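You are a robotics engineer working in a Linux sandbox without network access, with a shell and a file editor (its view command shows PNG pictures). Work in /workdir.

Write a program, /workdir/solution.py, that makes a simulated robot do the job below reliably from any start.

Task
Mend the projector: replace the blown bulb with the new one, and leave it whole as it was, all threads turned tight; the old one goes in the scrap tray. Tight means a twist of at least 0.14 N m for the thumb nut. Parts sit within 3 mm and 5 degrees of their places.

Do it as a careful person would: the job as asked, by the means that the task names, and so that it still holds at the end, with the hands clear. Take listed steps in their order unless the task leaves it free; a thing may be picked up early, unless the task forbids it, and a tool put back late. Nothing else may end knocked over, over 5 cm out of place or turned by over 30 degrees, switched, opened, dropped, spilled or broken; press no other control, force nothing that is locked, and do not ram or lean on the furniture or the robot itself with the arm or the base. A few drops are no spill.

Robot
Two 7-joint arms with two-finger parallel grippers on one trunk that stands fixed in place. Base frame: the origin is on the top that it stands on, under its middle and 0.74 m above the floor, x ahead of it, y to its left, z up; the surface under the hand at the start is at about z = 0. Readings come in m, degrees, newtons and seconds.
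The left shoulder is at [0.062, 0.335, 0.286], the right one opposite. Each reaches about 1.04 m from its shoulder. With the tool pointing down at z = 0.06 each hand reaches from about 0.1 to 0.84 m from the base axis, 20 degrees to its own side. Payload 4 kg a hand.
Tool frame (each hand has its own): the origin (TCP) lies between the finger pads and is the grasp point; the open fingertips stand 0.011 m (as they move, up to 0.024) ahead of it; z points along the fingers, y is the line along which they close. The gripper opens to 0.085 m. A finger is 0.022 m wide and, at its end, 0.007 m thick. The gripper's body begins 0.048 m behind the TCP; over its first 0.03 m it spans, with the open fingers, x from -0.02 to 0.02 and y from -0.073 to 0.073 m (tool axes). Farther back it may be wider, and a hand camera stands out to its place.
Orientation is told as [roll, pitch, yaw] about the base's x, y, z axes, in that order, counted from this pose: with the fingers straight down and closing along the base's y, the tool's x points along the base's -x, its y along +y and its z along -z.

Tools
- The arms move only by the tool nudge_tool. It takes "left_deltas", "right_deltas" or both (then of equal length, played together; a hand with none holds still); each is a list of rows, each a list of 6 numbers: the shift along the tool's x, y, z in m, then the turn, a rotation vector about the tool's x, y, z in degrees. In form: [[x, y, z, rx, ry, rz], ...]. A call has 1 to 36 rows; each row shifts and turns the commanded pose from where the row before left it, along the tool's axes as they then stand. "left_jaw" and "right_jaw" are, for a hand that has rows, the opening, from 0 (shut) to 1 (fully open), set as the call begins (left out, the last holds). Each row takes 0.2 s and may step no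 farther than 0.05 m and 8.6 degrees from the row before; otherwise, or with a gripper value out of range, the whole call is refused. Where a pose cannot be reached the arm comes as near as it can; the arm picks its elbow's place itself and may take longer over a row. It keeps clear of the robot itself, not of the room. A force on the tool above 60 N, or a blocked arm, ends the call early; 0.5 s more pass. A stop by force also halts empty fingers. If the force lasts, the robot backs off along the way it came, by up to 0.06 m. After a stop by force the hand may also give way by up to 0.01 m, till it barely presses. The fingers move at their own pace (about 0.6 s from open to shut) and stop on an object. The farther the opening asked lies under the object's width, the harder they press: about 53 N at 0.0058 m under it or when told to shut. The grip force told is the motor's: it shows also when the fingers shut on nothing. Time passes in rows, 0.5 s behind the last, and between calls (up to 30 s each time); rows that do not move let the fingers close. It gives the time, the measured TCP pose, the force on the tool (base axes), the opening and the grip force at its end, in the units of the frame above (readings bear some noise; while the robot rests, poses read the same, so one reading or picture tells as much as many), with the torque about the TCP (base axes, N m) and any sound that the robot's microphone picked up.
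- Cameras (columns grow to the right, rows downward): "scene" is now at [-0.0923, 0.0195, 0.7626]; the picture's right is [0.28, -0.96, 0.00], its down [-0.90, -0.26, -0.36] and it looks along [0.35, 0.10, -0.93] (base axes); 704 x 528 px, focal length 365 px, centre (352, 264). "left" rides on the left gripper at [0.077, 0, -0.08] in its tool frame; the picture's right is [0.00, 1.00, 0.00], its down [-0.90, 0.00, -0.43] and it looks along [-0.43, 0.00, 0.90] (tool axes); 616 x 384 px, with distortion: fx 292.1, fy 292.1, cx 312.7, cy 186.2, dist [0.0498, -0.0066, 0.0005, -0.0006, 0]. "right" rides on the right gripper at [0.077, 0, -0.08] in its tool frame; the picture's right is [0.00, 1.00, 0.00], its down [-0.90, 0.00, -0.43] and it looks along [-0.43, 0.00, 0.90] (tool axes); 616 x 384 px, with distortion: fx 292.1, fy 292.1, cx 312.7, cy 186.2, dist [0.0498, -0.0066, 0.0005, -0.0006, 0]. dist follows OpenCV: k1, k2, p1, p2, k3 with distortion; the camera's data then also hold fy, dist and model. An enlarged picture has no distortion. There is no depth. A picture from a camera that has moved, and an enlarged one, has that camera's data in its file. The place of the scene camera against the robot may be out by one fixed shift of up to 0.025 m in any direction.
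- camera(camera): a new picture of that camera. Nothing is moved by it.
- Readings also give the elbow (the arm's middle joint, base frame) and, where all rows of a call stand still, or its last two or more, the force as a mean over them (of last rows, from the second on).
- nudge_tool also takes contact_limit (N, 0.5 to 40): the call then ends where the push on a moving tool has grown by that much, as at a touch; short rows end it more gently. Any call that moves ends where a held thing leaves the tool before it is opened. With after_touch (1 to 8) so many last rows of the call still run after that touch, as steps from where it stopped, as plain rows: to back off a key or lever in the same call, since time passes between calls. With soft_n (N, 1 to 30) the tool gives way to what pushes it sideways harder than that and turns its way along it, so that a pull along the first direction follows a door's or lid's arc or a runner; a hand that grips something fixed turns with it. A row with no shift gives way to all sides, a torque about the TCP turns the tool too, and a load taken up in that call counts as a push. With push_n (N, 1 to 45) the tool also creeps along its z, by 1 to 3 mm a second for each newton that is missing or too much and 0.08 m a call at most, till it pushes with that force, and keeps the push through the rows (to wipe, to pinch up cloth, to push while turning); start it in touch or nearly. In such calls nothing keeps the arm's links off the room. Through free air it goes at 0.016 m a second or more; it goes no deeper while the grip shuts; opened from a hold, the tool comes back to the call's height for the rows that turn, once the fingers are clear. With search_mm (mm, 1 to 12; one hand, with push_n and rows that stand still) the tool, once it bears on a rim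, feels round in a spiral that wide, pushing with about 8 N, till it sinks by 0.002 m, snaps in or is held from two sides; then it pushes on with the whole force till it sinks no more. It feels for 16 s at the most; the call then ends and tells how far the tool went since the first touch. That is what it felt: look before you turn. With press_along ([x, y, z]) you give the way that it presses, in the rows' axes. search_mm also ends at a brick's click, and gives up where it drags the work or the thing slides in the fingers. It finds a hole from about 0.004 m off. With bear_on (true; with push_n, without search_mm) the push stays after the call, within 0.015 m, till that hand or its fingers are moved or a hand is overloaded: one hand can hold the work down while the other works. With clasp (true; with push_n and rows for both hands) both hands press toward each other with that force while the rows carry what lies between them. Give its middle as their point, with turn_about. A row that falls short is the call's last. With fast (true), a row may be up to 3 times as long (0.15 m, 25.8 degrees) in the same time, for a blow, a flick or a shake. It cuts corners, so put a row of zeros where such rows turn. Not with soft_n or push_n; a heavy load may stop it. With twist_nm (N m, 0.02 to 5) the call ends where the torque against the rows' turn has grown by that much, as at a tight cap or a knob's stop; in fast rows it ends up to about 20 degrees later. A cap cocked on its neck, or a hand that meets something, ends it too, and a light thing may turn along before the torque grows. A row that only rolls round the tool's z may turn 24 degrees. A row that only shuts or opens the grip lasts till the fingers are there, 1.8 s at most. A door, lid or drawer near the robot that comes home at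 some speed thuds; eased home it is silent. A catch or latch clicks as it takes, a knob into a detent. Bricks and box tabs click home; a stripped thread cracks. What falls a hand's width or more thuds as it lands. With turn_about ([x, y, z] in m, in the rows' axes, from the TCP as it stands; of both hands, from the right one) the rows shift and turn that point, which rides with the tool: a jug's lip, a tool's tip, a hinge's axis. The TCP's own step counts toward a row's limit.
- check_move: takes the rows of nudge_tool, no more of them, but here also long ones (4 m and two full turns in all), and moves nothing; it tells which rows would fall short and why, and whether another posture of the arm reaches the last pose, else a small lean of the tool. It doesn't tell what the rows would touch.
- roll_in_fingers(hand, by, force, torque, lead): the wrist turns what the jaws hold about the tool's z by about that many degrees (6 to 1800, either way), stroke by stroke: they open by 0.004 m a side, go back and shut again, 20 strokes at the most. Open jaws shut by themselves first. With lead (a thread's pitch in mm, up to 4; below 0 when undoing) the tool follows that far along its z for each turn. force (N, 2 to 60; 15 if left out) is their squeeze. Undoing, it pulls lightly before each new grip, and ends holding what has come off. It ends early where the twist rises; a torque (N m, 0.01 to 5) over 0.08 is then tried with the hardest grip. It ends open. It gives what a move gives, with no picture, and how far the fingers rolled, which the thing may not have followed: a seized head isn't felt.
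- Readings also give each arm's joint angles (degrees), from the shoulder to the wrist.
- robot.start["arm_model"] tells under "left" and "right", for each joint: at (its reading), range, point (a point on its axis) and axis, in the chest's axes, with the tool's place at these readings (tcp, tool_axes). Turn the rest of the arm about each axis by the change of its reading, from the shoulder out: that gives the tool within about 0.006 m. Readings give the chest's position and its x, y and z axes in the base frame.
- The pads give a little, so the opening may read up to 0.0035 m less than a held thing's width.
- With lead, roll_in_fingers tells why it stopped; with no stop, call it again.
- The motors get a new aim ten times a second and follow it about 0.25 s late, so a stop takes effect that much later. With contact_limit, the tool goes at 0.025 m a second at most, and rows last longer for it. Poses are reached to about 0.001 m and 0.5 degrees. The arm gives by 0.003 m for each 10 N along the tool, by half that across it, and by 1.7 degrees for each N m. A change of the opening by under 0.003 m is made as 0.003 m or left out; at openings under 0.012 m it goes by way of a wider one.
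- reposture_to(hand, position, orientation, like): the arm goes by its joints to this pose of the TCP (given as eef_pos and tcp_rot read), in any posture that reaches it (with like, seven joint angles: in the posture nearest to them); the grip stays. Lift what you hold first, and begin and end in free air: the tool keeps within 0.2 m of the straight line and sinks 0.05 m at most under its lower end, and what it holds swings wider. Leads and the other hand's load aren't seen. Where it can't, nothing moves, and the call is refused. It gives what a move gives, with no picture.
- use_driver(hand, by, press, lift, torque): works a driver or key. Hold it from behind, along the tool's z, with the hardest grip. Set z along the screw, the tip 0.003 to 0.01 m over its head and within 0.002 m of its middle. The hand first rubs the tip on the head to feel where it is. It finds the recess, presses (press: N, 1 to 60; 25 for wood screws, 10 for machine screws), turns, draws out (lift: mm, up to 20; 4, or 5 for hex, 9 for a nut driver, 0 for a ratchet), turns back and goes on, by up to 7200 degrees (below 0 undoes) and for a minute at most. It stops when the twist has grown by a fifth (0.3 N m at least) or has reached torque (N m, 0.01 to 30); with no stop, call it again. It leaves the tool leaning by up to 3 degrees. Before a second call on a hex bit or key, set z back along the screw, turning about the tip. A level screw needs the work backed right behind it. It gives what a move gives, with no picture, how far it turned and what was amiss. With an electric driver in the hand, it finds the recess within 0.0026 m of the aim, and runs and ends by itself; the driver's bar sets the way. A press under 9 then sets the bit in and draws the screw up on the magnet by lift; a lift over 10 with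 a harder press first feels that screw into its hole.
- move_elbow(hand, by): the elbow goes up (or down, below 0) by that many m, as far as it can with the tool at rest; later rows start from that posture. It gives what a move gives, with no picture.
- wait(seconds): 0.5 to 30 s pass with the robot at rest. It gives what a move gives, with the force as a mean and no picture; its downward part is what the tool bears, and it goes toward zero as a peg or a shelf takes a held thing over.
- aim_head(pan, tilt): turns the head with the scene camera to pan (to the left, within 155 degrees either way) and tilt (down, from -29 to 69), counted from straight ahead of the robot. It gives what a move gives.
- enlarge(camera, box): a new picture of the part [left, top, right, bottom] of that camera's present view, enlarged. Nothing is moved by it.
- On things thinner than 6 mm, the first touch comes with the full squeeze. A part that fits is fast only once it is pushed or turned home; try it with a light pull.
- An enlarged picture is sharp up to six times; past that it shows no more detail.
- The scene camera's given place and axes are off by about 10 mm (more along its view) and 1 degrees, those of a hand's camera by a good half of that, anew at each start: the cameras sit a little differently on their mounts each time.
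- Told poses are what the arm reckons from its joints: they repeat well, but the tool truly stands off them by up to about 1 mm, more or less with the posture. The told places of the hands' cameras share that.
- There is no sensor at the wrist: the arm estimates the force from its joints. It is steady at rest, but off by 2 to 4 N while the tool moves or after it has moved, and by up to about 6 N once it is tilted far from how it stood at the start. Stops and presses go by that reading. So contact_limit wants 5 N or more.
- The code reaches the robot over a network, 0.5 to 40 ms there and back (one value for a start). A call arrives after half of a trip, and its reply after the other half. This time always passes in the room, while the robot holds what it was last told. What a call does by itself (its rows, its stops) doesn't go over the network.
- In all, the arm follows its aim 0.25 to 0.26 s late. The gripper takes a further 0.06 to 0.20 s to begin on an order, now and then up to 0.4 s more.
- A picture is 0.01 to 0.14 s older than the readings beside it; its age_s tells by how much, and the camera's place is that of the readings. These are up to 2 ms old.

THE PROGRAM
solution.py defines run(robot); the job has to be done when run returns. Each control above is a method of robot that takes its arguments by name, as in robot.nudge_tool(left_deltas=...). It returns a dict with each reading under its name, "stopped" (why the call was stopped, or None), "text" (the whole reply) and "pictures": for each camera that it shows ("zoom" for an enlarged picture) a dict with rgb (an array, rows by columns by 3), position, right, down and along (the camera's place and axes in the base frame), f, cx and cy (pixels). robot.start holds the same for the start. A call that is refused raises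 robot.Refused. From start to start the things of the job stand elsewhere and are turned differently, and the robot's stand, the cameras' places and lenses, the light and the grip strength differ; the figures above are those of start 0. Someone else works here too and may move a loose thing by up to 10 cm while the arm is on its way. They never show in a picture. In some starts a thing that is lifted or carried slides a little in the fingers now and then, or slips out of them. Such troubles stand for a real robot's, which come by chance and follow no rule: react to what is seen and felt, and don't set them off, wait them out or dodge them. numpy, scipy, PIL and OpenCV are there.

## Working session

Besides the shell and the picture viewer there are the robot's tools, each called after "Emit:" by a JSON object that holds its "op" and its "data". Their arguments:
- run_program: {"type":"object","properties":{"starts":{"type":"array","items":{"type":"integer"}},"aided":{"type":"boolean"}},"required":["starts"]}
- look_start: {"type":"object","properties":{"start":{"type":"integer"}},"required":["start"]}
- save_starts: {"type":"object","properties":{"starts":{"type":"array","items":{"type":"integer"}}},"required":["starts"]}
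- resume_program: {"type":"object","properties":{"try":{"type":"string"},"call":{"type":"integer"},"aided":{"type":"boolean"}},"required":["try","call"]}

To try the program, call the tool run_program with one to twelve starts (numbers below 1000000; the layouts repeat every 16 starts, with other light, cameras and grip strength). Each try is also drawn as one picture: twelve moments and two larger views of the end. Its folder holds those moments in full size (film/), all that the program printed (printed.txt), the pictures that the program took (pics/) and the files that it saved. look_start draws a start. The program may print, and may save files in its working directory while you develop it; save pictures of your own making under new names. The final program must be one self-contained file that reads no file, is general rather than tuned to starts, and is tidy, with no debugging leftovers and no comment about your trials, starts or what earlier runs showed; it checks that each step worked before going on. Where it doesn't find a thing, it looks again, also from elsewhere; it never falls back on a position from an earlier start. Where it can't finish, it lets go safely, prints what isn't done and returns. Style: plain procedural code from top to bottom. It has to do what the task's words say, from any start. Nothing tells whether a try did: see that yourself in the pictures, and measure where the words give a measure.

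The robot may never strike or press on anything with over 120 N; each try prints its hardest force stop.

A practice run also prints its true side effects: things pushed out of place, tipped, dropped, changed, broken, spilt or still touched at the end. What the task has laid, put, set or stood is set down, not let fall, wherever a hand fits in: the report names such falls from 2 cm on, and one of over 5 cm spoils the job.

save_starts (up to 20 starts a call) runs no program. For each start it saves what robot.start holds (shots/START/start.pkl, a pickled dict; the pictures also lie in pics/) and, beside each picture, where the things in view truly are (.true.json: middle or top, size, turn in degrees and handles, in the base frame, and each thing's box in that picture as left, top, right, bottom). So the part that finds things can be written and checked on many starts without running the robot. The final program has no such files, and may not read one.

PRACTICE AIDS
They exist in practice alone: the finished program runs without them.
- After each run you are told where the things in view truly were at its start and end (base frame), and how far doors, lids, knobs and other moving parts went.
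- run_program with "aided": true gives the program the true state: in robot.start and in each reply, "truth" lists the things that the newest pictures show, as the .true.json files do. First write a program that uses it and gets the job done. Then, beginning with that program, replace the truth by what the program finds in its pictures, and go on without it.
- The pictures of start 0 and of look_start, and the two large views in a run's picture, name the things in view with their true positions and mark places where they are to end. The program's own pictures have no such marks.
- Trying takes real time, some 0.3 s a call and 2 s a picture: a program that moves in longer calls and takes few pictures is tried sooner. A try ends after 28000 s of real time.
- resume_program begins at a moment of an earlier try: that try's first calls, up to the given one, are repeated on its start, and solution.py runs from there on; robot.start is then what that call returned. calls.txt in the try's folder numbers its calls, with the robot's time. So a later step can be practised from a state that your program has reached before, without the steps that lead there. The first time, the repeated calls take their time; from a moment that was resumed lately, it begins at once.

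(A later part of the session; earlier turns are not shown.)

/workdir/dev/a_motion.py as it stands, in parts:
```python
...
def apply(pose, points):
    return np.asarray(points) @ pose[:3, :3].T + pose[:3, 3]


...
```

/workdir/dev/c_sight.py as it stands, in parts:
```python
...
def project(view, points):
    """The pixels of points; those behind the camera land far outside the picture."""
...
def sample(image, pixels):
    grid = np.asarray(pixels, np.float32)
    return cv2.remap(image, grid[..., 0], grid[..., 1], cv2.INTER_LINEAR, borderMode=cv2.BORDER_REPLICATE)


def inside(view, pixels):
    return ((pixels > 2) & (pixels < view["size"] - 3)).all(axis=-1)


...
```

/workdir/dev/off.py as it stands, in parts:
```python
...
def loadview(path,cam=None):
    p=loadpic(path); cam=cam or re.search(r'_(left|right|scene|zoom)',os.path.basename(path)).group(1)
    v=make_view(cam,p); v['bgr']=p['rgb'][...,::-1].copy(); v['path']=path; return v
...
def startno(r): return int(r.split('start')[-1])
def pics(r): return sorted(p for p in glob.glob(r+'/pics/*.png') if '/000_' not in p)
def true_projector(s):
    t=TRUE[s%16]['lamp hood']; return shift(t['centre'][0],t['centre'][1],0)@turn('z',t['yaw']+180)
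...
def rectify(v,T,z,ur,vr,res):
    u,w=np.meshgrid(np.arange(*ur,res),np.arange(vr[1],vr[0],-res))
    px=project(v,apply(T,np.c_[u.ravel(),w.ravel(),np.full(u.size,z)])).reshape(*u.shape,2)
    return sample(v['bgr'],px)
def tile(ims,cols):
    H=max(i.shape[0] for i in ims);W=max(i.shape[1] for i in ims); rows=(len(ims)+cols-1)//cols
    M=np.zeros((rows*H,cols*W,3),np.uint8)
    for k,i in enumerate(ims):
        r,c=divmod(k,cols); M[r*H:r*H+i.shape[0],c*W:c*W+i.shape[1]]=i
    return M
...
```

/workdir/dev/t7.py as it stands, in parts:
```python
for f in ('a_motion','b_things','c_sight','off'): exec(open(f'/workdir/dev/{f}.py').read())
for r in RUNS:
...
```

View /workdir/start0/pics/000_scene.png

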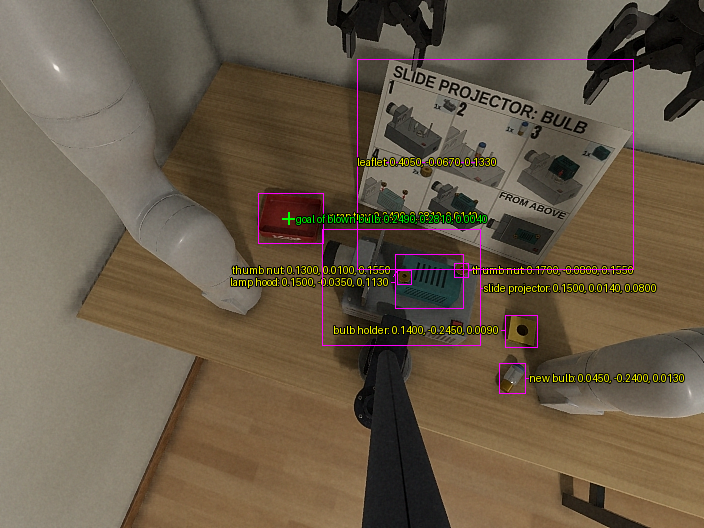

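```bash
cd /workdir && cat mont.py && ls runs && ls runs/013_start29 runs/013_start29/pics && cat > dev/m1.py <<'E'
for f in ('a_motion','b_things','c_sight','off'): exec(open(f'/workdir/dev/{f}.py').read())
ims=[]
for r in RUNS:
    im=cv2.imread(pics(r)[0]); im=cv2.resize(im,None,fx=.62,fy=.62,interpolation=cv2.INTER_AREA); cv2.putText(im,str(startno(r))+'/'+str(startno(r)%16),(5,20),0,.7,(0,0,255),2); ims.append(im)
cv2.imwrite('/workdir/pics/all_scene.png',tile(ims,4))
E
python3 dev/m1.py; cat shots/0/pics/000_scene.true.json | head -c 3000
```

```text
import sys,cv2,numpy as np
out=sys.argv[1]; cols=int(sys.argv[2]); sc=float(sys.argv[3]); fs=sys.argv[4:]
ims=[cv2.imread(f) for f in fs]
ims=[cv2.resize(i,None,fx=sc,fy=sc,interpolation=cv2.INTER_AREA if sc<1 else cv2.INTER_CUBIC) if sc!=1 else i for i in ims]
H=max(i.shape[0] for i in ims);W=max(i.shape[1] for i in ims)
rows=(len(ims)+cols-1)//cols
M=np.zeros((rows*H,cols*W,3),np.uint8)
for k,i in enumerate(ims):
    r,c=divmod(k,cols); M[r*H:r*H+i.shape[0],c*W:c*W+i.shape[1]]=i
    p=fs[k].split('/')
    cv2.putText(M,(p[-3][-12:]+'/' if len(p)>2 else '')+p[-1][:-4],(c*W+3,r*H+14),0,0.45,(0,255,255),1)
cv2.imwrite(out,M)
002_start0
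003_start0
004_start0
005_start0
006_start0
007_start0
008_start0
009_start0
010_start0
011_start0
012_start1
012_start12
012_start3
012_start8
013_start16
013_start18
013_start20
013_start21
013_start22
013_start23
013_start25
013_start26
013_start27
013_start29
013_start30
013_start31
runs/013_start29:
calls.txt
film
film.png
pics
printed.txt
solution.py

runs/013_start29/pics:
000_left.json
000_left.png
000_right.json
000_right.png
000_scene.json
000_scene.png
006_scene.json
006_scene.png
007_left.json
007_left.png
008_right.json
008_right.png
013_right.json
013_right.png
015_right.json
015_right.png
018_right.json
018_right.png
020_right.json
020_right.png
022_right.json
022_right.png
{"time_s": 0.0, "things": [{"name": "lamp hood", "centre": [0.15, -0.035, 0.113], "size": [0.104, 0.054, 0.07], "yaw": -90.0, "tilt": 0, "foot_top_z": [0.078, 0.148], "box": [395, 254, 463, 308]}, {"name": "new bulb", "centre": [0.045, -0.24, 0.013], "size": [0.025, 0.025, 0.06], "yaw": 155.0, "tilt": 90, "foot_top_z": [0.0, 0.025], "box": [499, 363, 525, 393]}, {"name": "thumb nut", "centre": [0.13, 0.01, 0.155], "size": [0.022, 0.022, 0.015], "yaw": -90.0, "tilt": 0, "foot_top_z": [0.148, 0.163], "box": [397, 270, 411, 284]}, {"name": "thumb nut", "centre": [0.17, -0.08, 0.155], "size": [0.022, 0.022, 0.015], "yaw": -90.0, "tilt": 0, "foot_top_z": [0.148, 0.163], "box": [454, 263, 468, 277]}, {"name": "proj scrap", "top": [0.249, 0.281, 0.004], "size": [0.124, 0.094], "yaw": -81.0}, {"name": "leaflet", "centre": [0.405, -0.067, 0.133], "size": [0.42, 0.193, 0.265], "yaw": -97.0, "tilt": 0, "foot_top_z": [0.0, 0.265], "box": [357, 59, 633, 269]}, {"name": "slide projector", "centre": [0.15, 0.014, 0.08], "size": [0.288, 0.15, 0.159], "yaw": -90.0, "tilt": 0, "foot_top_z": [0.0, 0.159],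 "box": [322, 229, 480, 345]}, {"name": "scrap tray", "centre": [0.249, 0.281, 0.014], "size": [0.13, 0.1, 0.028], "yaw": -81.0, "tilt": 0, "foot_top_z": [0.0, 0.028], "box": [258, 193, 323, 243]}, {"name": "bulb holder", "centre": [0.14, -0.245, 0.009], "size": [0.05, 0.05, 0.018], "yaw": -90.0, "tilt": 0, "foot_top_z": [0.0, 0.018], "box": [505, 315, 537, 347]}]}
```

View /workdir/pics/all_scene.png

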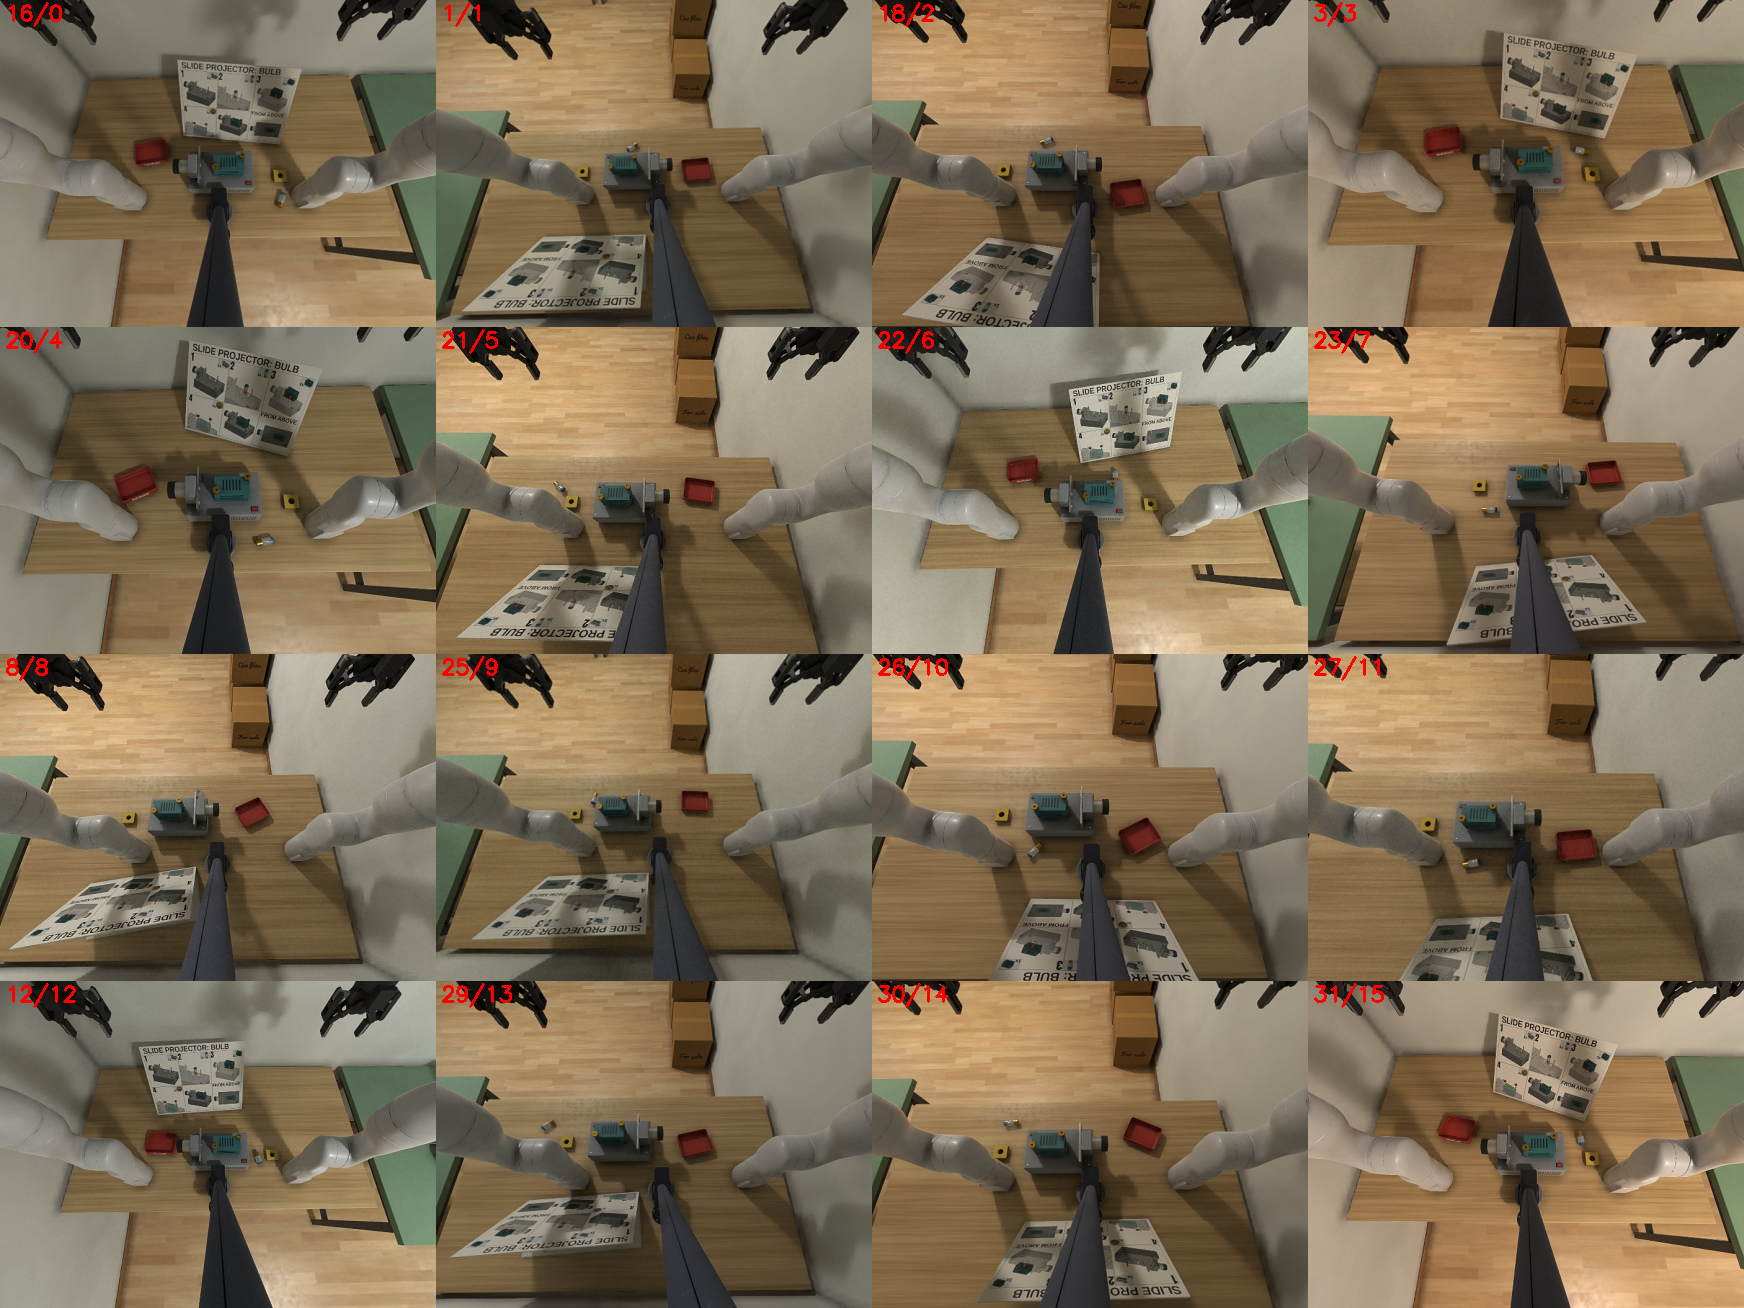

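```bash
cd /workdir && cat > dev/t8.py <<'E'
for f in ('a_motion','b_things','c_sight','off'): exec(open(f'/workdir/dev/{f}.py').read())
ims=[]
for r in RUNS[:8]:
    v=loadview(pics(r)[0]); im=rectify(v,np.eye(4),0,(-.4,.9),(-.8,.8),.005)
    f=cv2.GaussianBlur(im.astype(np.float32),(0,0),2.5); b,g,rr=cv2.split(np.log(f+10))
    red=rr-g; yel=(rr+g)/2-b
    h=(g-b)/np.maximum(rr-g,.02)
    ims.append(im); ims.append(cv2.applyColorMap(np.clip((h-1)*170,0,255).astype(np.uint8),cv2.COLORMAP_JET))
cv2.imwrite('/workdir/pics/t8.png',tile(ims,6))
E
python3 dev/t8.py
```

```text
(no output)
```

View /workdir/pics/t8.png

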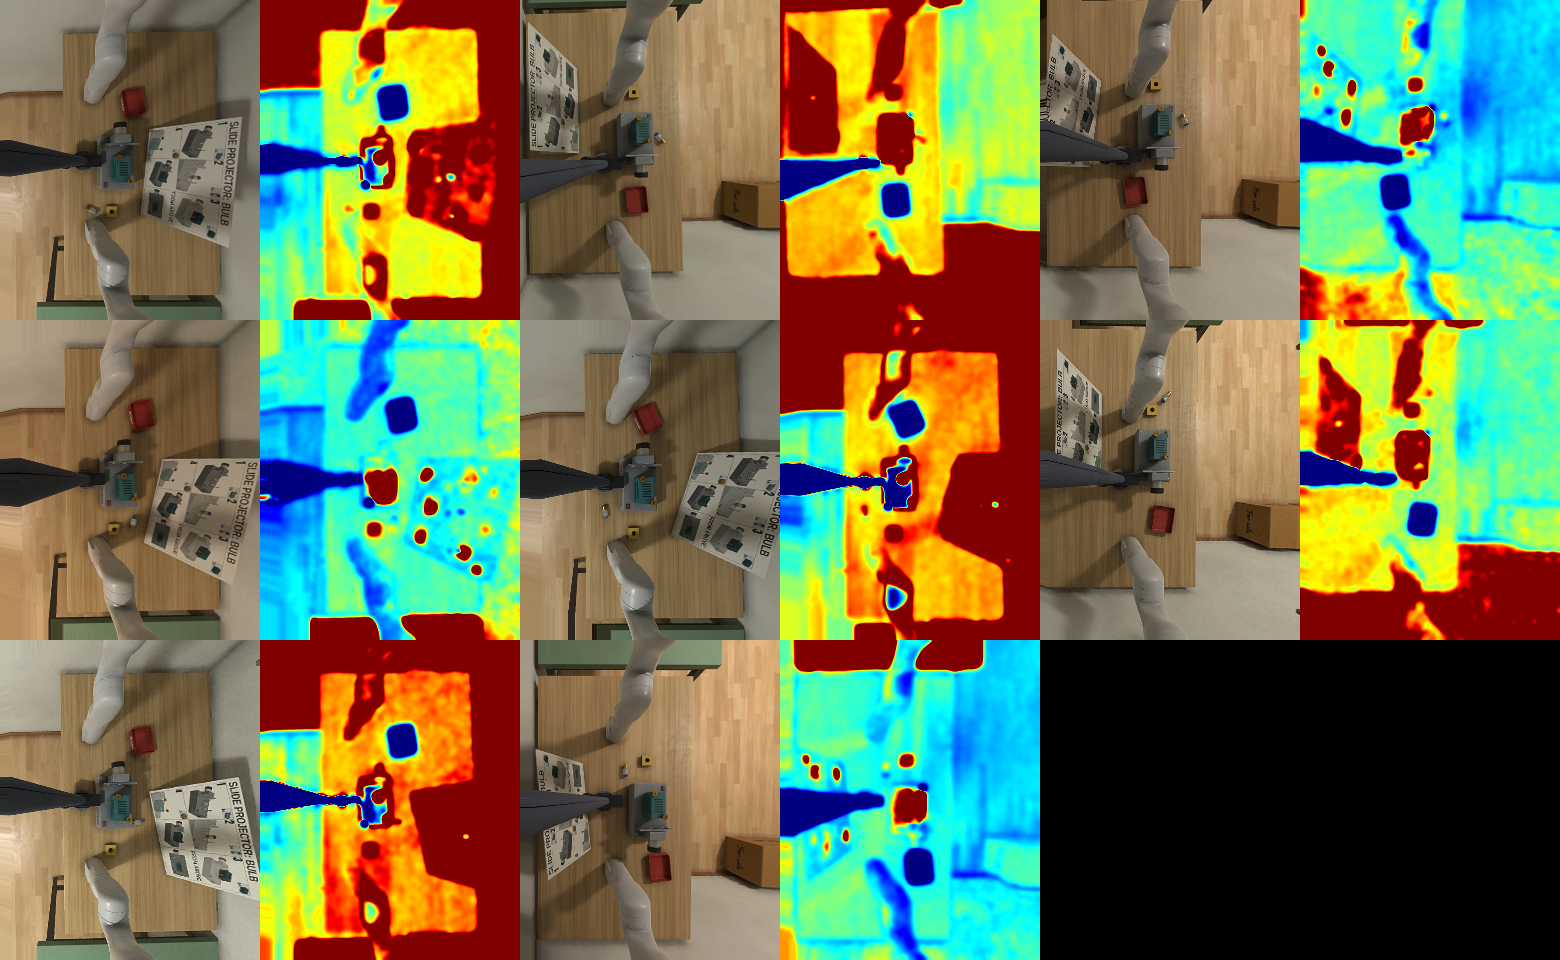

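```bash
cd /workdir && cat > dev/t8.py <<'E'
for f in ('a_motion','b_things','c_sight','off'): exec(open(f'/workdir/dev/{f}.py').read())
X,Y=np.meshgrid(np.arange(-.4,.9,.01),np.arange(-.8,.8,.01),indexing='ij'); C=np.c_[X.ravel(),Y.ravel(),0*X.ravel()]
for r in RUNS:
    P=true_projector(startno(r)); L=apply(np.linalg.inv(P),C); s=f'{startno(r):3d}'
    for p in pics(r)[:3]:
        v=loadview(p); px=project(v,C); ok=inside(v,px)
        g=px.reshape(*X.shape,2)
        w=(sample(v['masks']['wood'].astype(np.float32),g)>.9)&ok.reshape(X.shape)
        w=cv2.erode(w.astype(np.uint8),np.ones((3,3)))>0
        red=cv2.blur(sample(v['red'],g),(3,3)); yel=cv2.blur(-sample(v['blue'],g),(3,3)); li=sample(v['light'],g)
        tab=(w.ravel()&(L[:,1]<.2)&(L[:,1]>-.3)&(abs(L[:,0])<.45)); fl=(w.ravel()&(L[:,1]>.27)&(L[:,1]<.4)&(abs(L[:,0])<.45))
        f=(yel-2*red).ravel(); m=np.median(f[tab])
        s+=' | tab %5.3f %5.3f'%tuple(np.percentile(f[tab]-m,[1,10]))+(' fl %6.3f %6.3f'%tuple(np.percentile(f[fl]-m,[50,97])) if fl.sum()>20 else ' '*17)+' L %.2f %.2f'%(np.percentile(li.ravel()[tab],99)-np.median(li.ravel()[tab]), np.percentile(li.ravel()[fl],10)-np.median(li.ravel()[tab]) if fl.sum()>20 else 0)
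    print(s)
E
python3 dev/t8.py
```

```text
 16 | tab -0.027 -0.011 fl -0.062 -0.037 L 0.24 0.04 | tab -0.050 -0.039 fl -0.040 -0.024 L 0.51 0.53 | tab -0.024 -0.012 fl -0.030 -0.014 L 0.30 0.15
  1 | tab -0.031 -0.017 fl -0.040 -0.011 L 0.28 0.16 | tab -0.031 -0.012 fl -0.058 -0.040 L 0.20 0.01 | tab -0.028 -0.013 fl -0.053 -0.037 L 0.23 0.22
 18 | tab -0.040 -0.025 fl -0.041 -0.016 L 0.26 0.16 | tab -0.022 -0.010 fl -0.061 -0.046 L 0.18 0.02 | tab -0.026 -0.013 fl -0.064 -0.036 L 0.16 0.20
  3 | tab -0.026 -0.012 fl -0.059 -0.029 L 0.26 0.07 | tab -0.042 -0.032 fl -0.032 -0.017 L 0.43 0.47 | tab -0.022 -0.012 fl -0.027 -0.011 L 0.29 0.17
 20 | tab -0.033 -0.014 fl -0.068 -0.042 L 0.27 0.06 | tab -0.057 -0.043 fl -0.044 -0.033 L 0.50 0.50 | tab -0.030 -0.021 fl -0.038 -0.017 L 0.30 0.20
 21 | tab -0.032 -0.020 fl -0.044 -0.013 L 0.32 0.17 | tab -0.038 -0.015 fl -0.062 -0.043 L 0.19 -0.05 | tab -0.041 -0.016 fl -0.055 -0.033 L 0.21 0.22
 22 | tab -0.028 -0.014 fl -0.058 -0.038 L 0.25 0.09 | tab -0.031 -0.021 fl -0.033 -0.021 L 0.39 0.40 | tab -0.024 -0.016 fl -0.035 -0.020 L 0.28 0.18
 23 | tab -0.031 -0.022 fl -0.036 -0.010 L 0.35 0.15 | tab -0.016 -0.008                  L 0.17 0.00 | tab -0.030 -0.014                  L 0.18 0.00
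  8 | tab -0.034 -0.023 fl -0.044 -0.012 L 0.29 0.12 | tab -0.032 -0.014                  L 0.19 0.00 | tab -0.034 -0.012                  L 0.23 0.00
 25 | tab -0.040 -0.023 fl -0.037 -0.010 L 0.32 0.22 | tab -0.033 -0.015                  L 0.20 0.00 | tab -0.031 -0.013                  L 0.25 0.00
 26 | tab -0.030 -0.020 fl -0.043 -0.012 L 0.28 0.14 | tab -0.022 -0.010                  L 0.20 0.00 | tab -0.030 -0.012                  L 0.15 0.00
 27 | tab -0.037 -0.022 fl -0.036 -0.012 L 0.27 0.13 | tab -0.024 -0.011 fl -0.068 -0.051 L 0.15 0.04 | tab -0.036 -0.011 fl -0.069 -0.051 L 0.14 0.10
 12 | tab -0.030 -0.013 fl -0.061 -0.030 L 0.26 0.05 | tab -0.059 -0.041 fl -0.037 -0.023 L 0.48 0.51 | tab -0.029 -0.017 fl -0.035 -0.022 L 0.30 0.21
 29 | tab -0.036 -0.029 fl -0.032 -0.012 L 0.27 0.12 | tab -0.021 -0.010                  L 0.19 0.00 | tab -0.024 -0.012                  L 0.25 0.00
 30 | tab -0.040 -0.023 fl -0.037 -0.012 L 0.32 0.19 | tab -0.029 -0.012 fl -0.064 -0.050 L 0.18 0.04 | tab -0.031 -0.013 fl -0.066 -0.047 L 0.23 0.23
 31 | tab -0.023 -0.010 fl -0.061 -0.036 L 0.25 0.08 | tab -0.045 -0.033 fl -0.029 -0.015 L 0.41 0.40 | tab -0.024 -0.013 fl -0.028 -0.011 L 0.30 0.20
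```

```bash
cd /workdir && cat dev/e8.py dev/lib1.py; for r in 009 010 011; do echo == $r; grep -n -i "moment\|twist" runs/${r}_start0/printed.txt | head -5; done; tail -50 runs/011_start0/printed.txt | cut -c1-230
```

```text
def yawn():
    r=call('camera',camera='left')
    t=[t for t in r['truth'] if 'nut' in t['name'] and t['centre'][0]<0.2][0]
    return t['centre'][2],t['yaw']
def run(robot):
    init(robot); h='left'
    S['r']=call('wait',seconds=0.5)
    p,R=cmd(h)
    go(h,p-[0,0,0.0015],tag='')
    for k in range(9):
        r=spin(h,220,0.00061,w=0.018,tag=''); 
        if k in (0,7,8): print(k,yawn(),S['r']['left_eef_pos'],S['r']['left_wrist_force'])
        spin(h,-220,w=0.031,tag='')
    grip(h,0.018,tag='')
    for k in range(18):
        r=play(h,[[0,0,0,0,0,12],[0]*6,[0]*6],tag=''); print('soft',r['left_tcp_rot'][2],r['left_moment'][2],r['left_grasp_force'],r['left_gripper_width'],yawn(),[l for l in r['text'].split('\n') if 'heard' in l])
    spin(h,-216,w=0.031,tag='')
    grip(h,0.0,tag='')
    for k in range(24):
        r=play(h,[[0,0,0,0,0,8],[0]*6,[0]*6],tag=''); print('hard',r['left_tcp_rot'][2],r['left_moment'][2],r['left_grasp_force'],r['left_gripper_width'],yawn(),[l for l in r['text'].split('\n') if 'heard' in l])
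        if 'crack' in r['text']: break
CMD={}
def cmd(h):
    if h not in CMD: CMD[h]=pose(h)
    return CMD[h]
def short(h,tag):
    r=S['r']
    extra=[l for l in r['text'].split('\n') if not l.startswith(('left_','right_','clock','chest','head','left joints','right joints','stopped'))]
    print(tag,r['clock'],r[h+'_eef_pos'],r[h+'_tcp_rot'],'F',r[h+'_wrist_force'],'M',r[h+'_moment'][2],'w',r[h+'_gripper_width'],r[h+'_grasp_force'],'q',[int(v) for v in r[h+'_joint angles']],(r['stopped'] or '')[:90],' ; '.join(extra)[:160])
def play(h,rows,w=None,tag='',**kw):
    p,R=cmd(h)
    rows=np.array(rows,float); c=np.round(np.cumsum(rows,0),4); c[:,3:]=np.round(c[:,3:],1); rows=np.diff(c,axis=0,prepend=0).round(4).tolist()
    for i in range(0,len(rows),36):
        a={h+'_deltas':[[float(v) for v in x] for x in rows[i:i+36]]}
        if w is not None: a[h+'_jaw']=float(np.clip(w/0.085,0,1))
        r=call('nudge_tool',**a,**kw)
        if r['stopped'] or 'out of reach' in r['text']:
            CMD.pop(h); break
        for x in rows[i:i+36]:
            p=p+R@np.array(x[:3]); R=R@Rot.from_rotvec(x[3:],degrees=True).as_matrix()
        CMD[h]=(p,R)
    if tag: short(h,tag)
    return r
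def go(h,p=None,R=None,w=None,step=0.03,turn=8.0,tag='go',**kw):
    p0,R0=cmd(h)
    return play(h,rows_to(p0,R0,p0 if p is None else np.array(p,float),R0 if R is None else R,step,turn),w,tag,**kw)
def grip(h,w,tag='grip'):
    return play(h,[[0]*6],w,tag)
def rep(h,p,R,tag='rep'):
    q=ik(h,p,R)
    r=call('reposture_to',hand=h,position=[float(v) for v in p],orientation=[float(v) for v in rpy(R)],like=[float(v) for v in q])
    CMD[h]=(np.array(p,float),R)
    if tag: short(h,tag)
def spin(h,deg,dz=0,w=None,per=12,tag='',**kw):
    n=int(np.ceil(abs(deg)/per))
    rows=([[0]*6] if w is not None else [])+[[0,0,dz/n,0,0,deg/n]]*n
    return play(h,rows,w,tag,**kw)
def az(h,p):
    return np.degrees(np.arctan2(p[1]-(0.33 if h=='left' else -0.33),p[0]-0.06))
== 009
== 010
== 011
0 (0.161, 40.0) [0.1697, -0.0803, 0.179] [-1.1, -1.2, 3.0]
7 (0.157, -53.0) [0.1699, -0.0802, 0.1738] [-3.0, -0.4, -0.3]
8 (0.156, 88.0) [0.1699, -0.0802, 0.1732] [-0.7, 0.0, -0.8]
soft -156.7 0.03 21.2 0.0216 (0.156, 76.0) []
soft -169.2 0.04 19.7 0.0216 (0.156, 63.0) []
soft 179.2 0.12 20.1 0.0216 (0.156, 51.0) []
soft 166.9 -0.02 19.8 0.0216 (0.156, 39.0) []
soft 155.2 0.05 20.3 0.0216 (0.156, 27.0) []
soft 143.2 0.05 20.4 0.0216 (0.156, 15.0) []
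soft 131.2 -0.06 20.3 0.0216 (0.156, 3.0) []
soft 119.2 -0.03 20.1 0.0216 (0.156, -9.0) []
soft 107.1 0.0 20.4 0.0216 (0.156, -21.0) []
soft 95.0 -0.05 20.2 0.0216 (0.156, -33.0) []
soft 83.1 0.01 20.1 0.0216 (0.156, -45.0) []
soft 71.2 -0.06 20.4 0.0216 (0.156, -57.0) []
soft 59.0 -0.02 20.3 0.0216 (0.156, -70.0) []
soft 47.0 0.06 19.8 0.0216 (0.156, -82.0) []
soft 35.2 0.01 20.5 0.0216 (0.156, -94.0) []
soft 23.2 0.14 20.5 0.0221 (0.156, -102.0) []
soft 10.9 0.01 24.4 0.0216 (0.156, -102.0) []
soft -0.7 0.06 22.7 0.0212 (0.155, -104.0) []
hard -152.6 0.12 52.8 0.0212 (0.155, -107.0) []
hard -160.4 0.31 52.5 0.0212 (0.155, -113.0) []
hard -168.4 0.44 52.6 0.0216 (0.155, -119.0) []
hard -176.4 0.22 52.4 0.0221 (0.155, -120.0) []
hard 175.3 -0.01 51.7 0.0216 (0.155, -120.0) []
hard 167.0 0.03 52.2 0.0212 (0.155, -120.0) []
hard 159.7 0.19 53.2 0.0216 (0.155, -120.0) []
hard 151.4 0.41 52.7 0.0221 (0.155, -121.0) []
hard 143.0 0.05 53.0 0.0216 (0.155, -121.0) []
hard 135.2 0.09 53.1 0.0212 (0.155, -121.0) []
hard 127.3 0.26 52.9 0.0216 (0.155, -121.0) []
hard 119.2 0.07 52.5 0.0221 (0.155, -122.0) []
hard 111.1 0.08 52.5 0.0216 (0.155, -122.0) []
hard 103.4 0.23 52.7 0.0212 (0.155, -122.0) []
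hard 95.7 0.17 52.8 0.0216 (0.155, -122.0) []
hard 87.2 -0.05 52.3 0.0221 (0.155, -122.0) []
hard 79.1 0.13 52.5 0.0216 (0.155, -122.0) []
hard 71.5 0.1 52.8 0.0212 (0.155, -123.0) []
hard 63.6 0.16 53.0 0.0216 (0.155, -123.0) []
hard 55.4 0.22 52.7 0.0221 (0.155, -123.0) []
hard 47.1 -0.04 52.4 0.0216 (0.155, -123.0) []
hard 39.4 0.22 53.2 0.0212 (0.155, -123.0) []
hard 31.6 0.2 52.6 0.0216 (0.155, -124.0) []
hard 23.2 -0.05 52.1 0.0221 (0.155, -124.0) []
```

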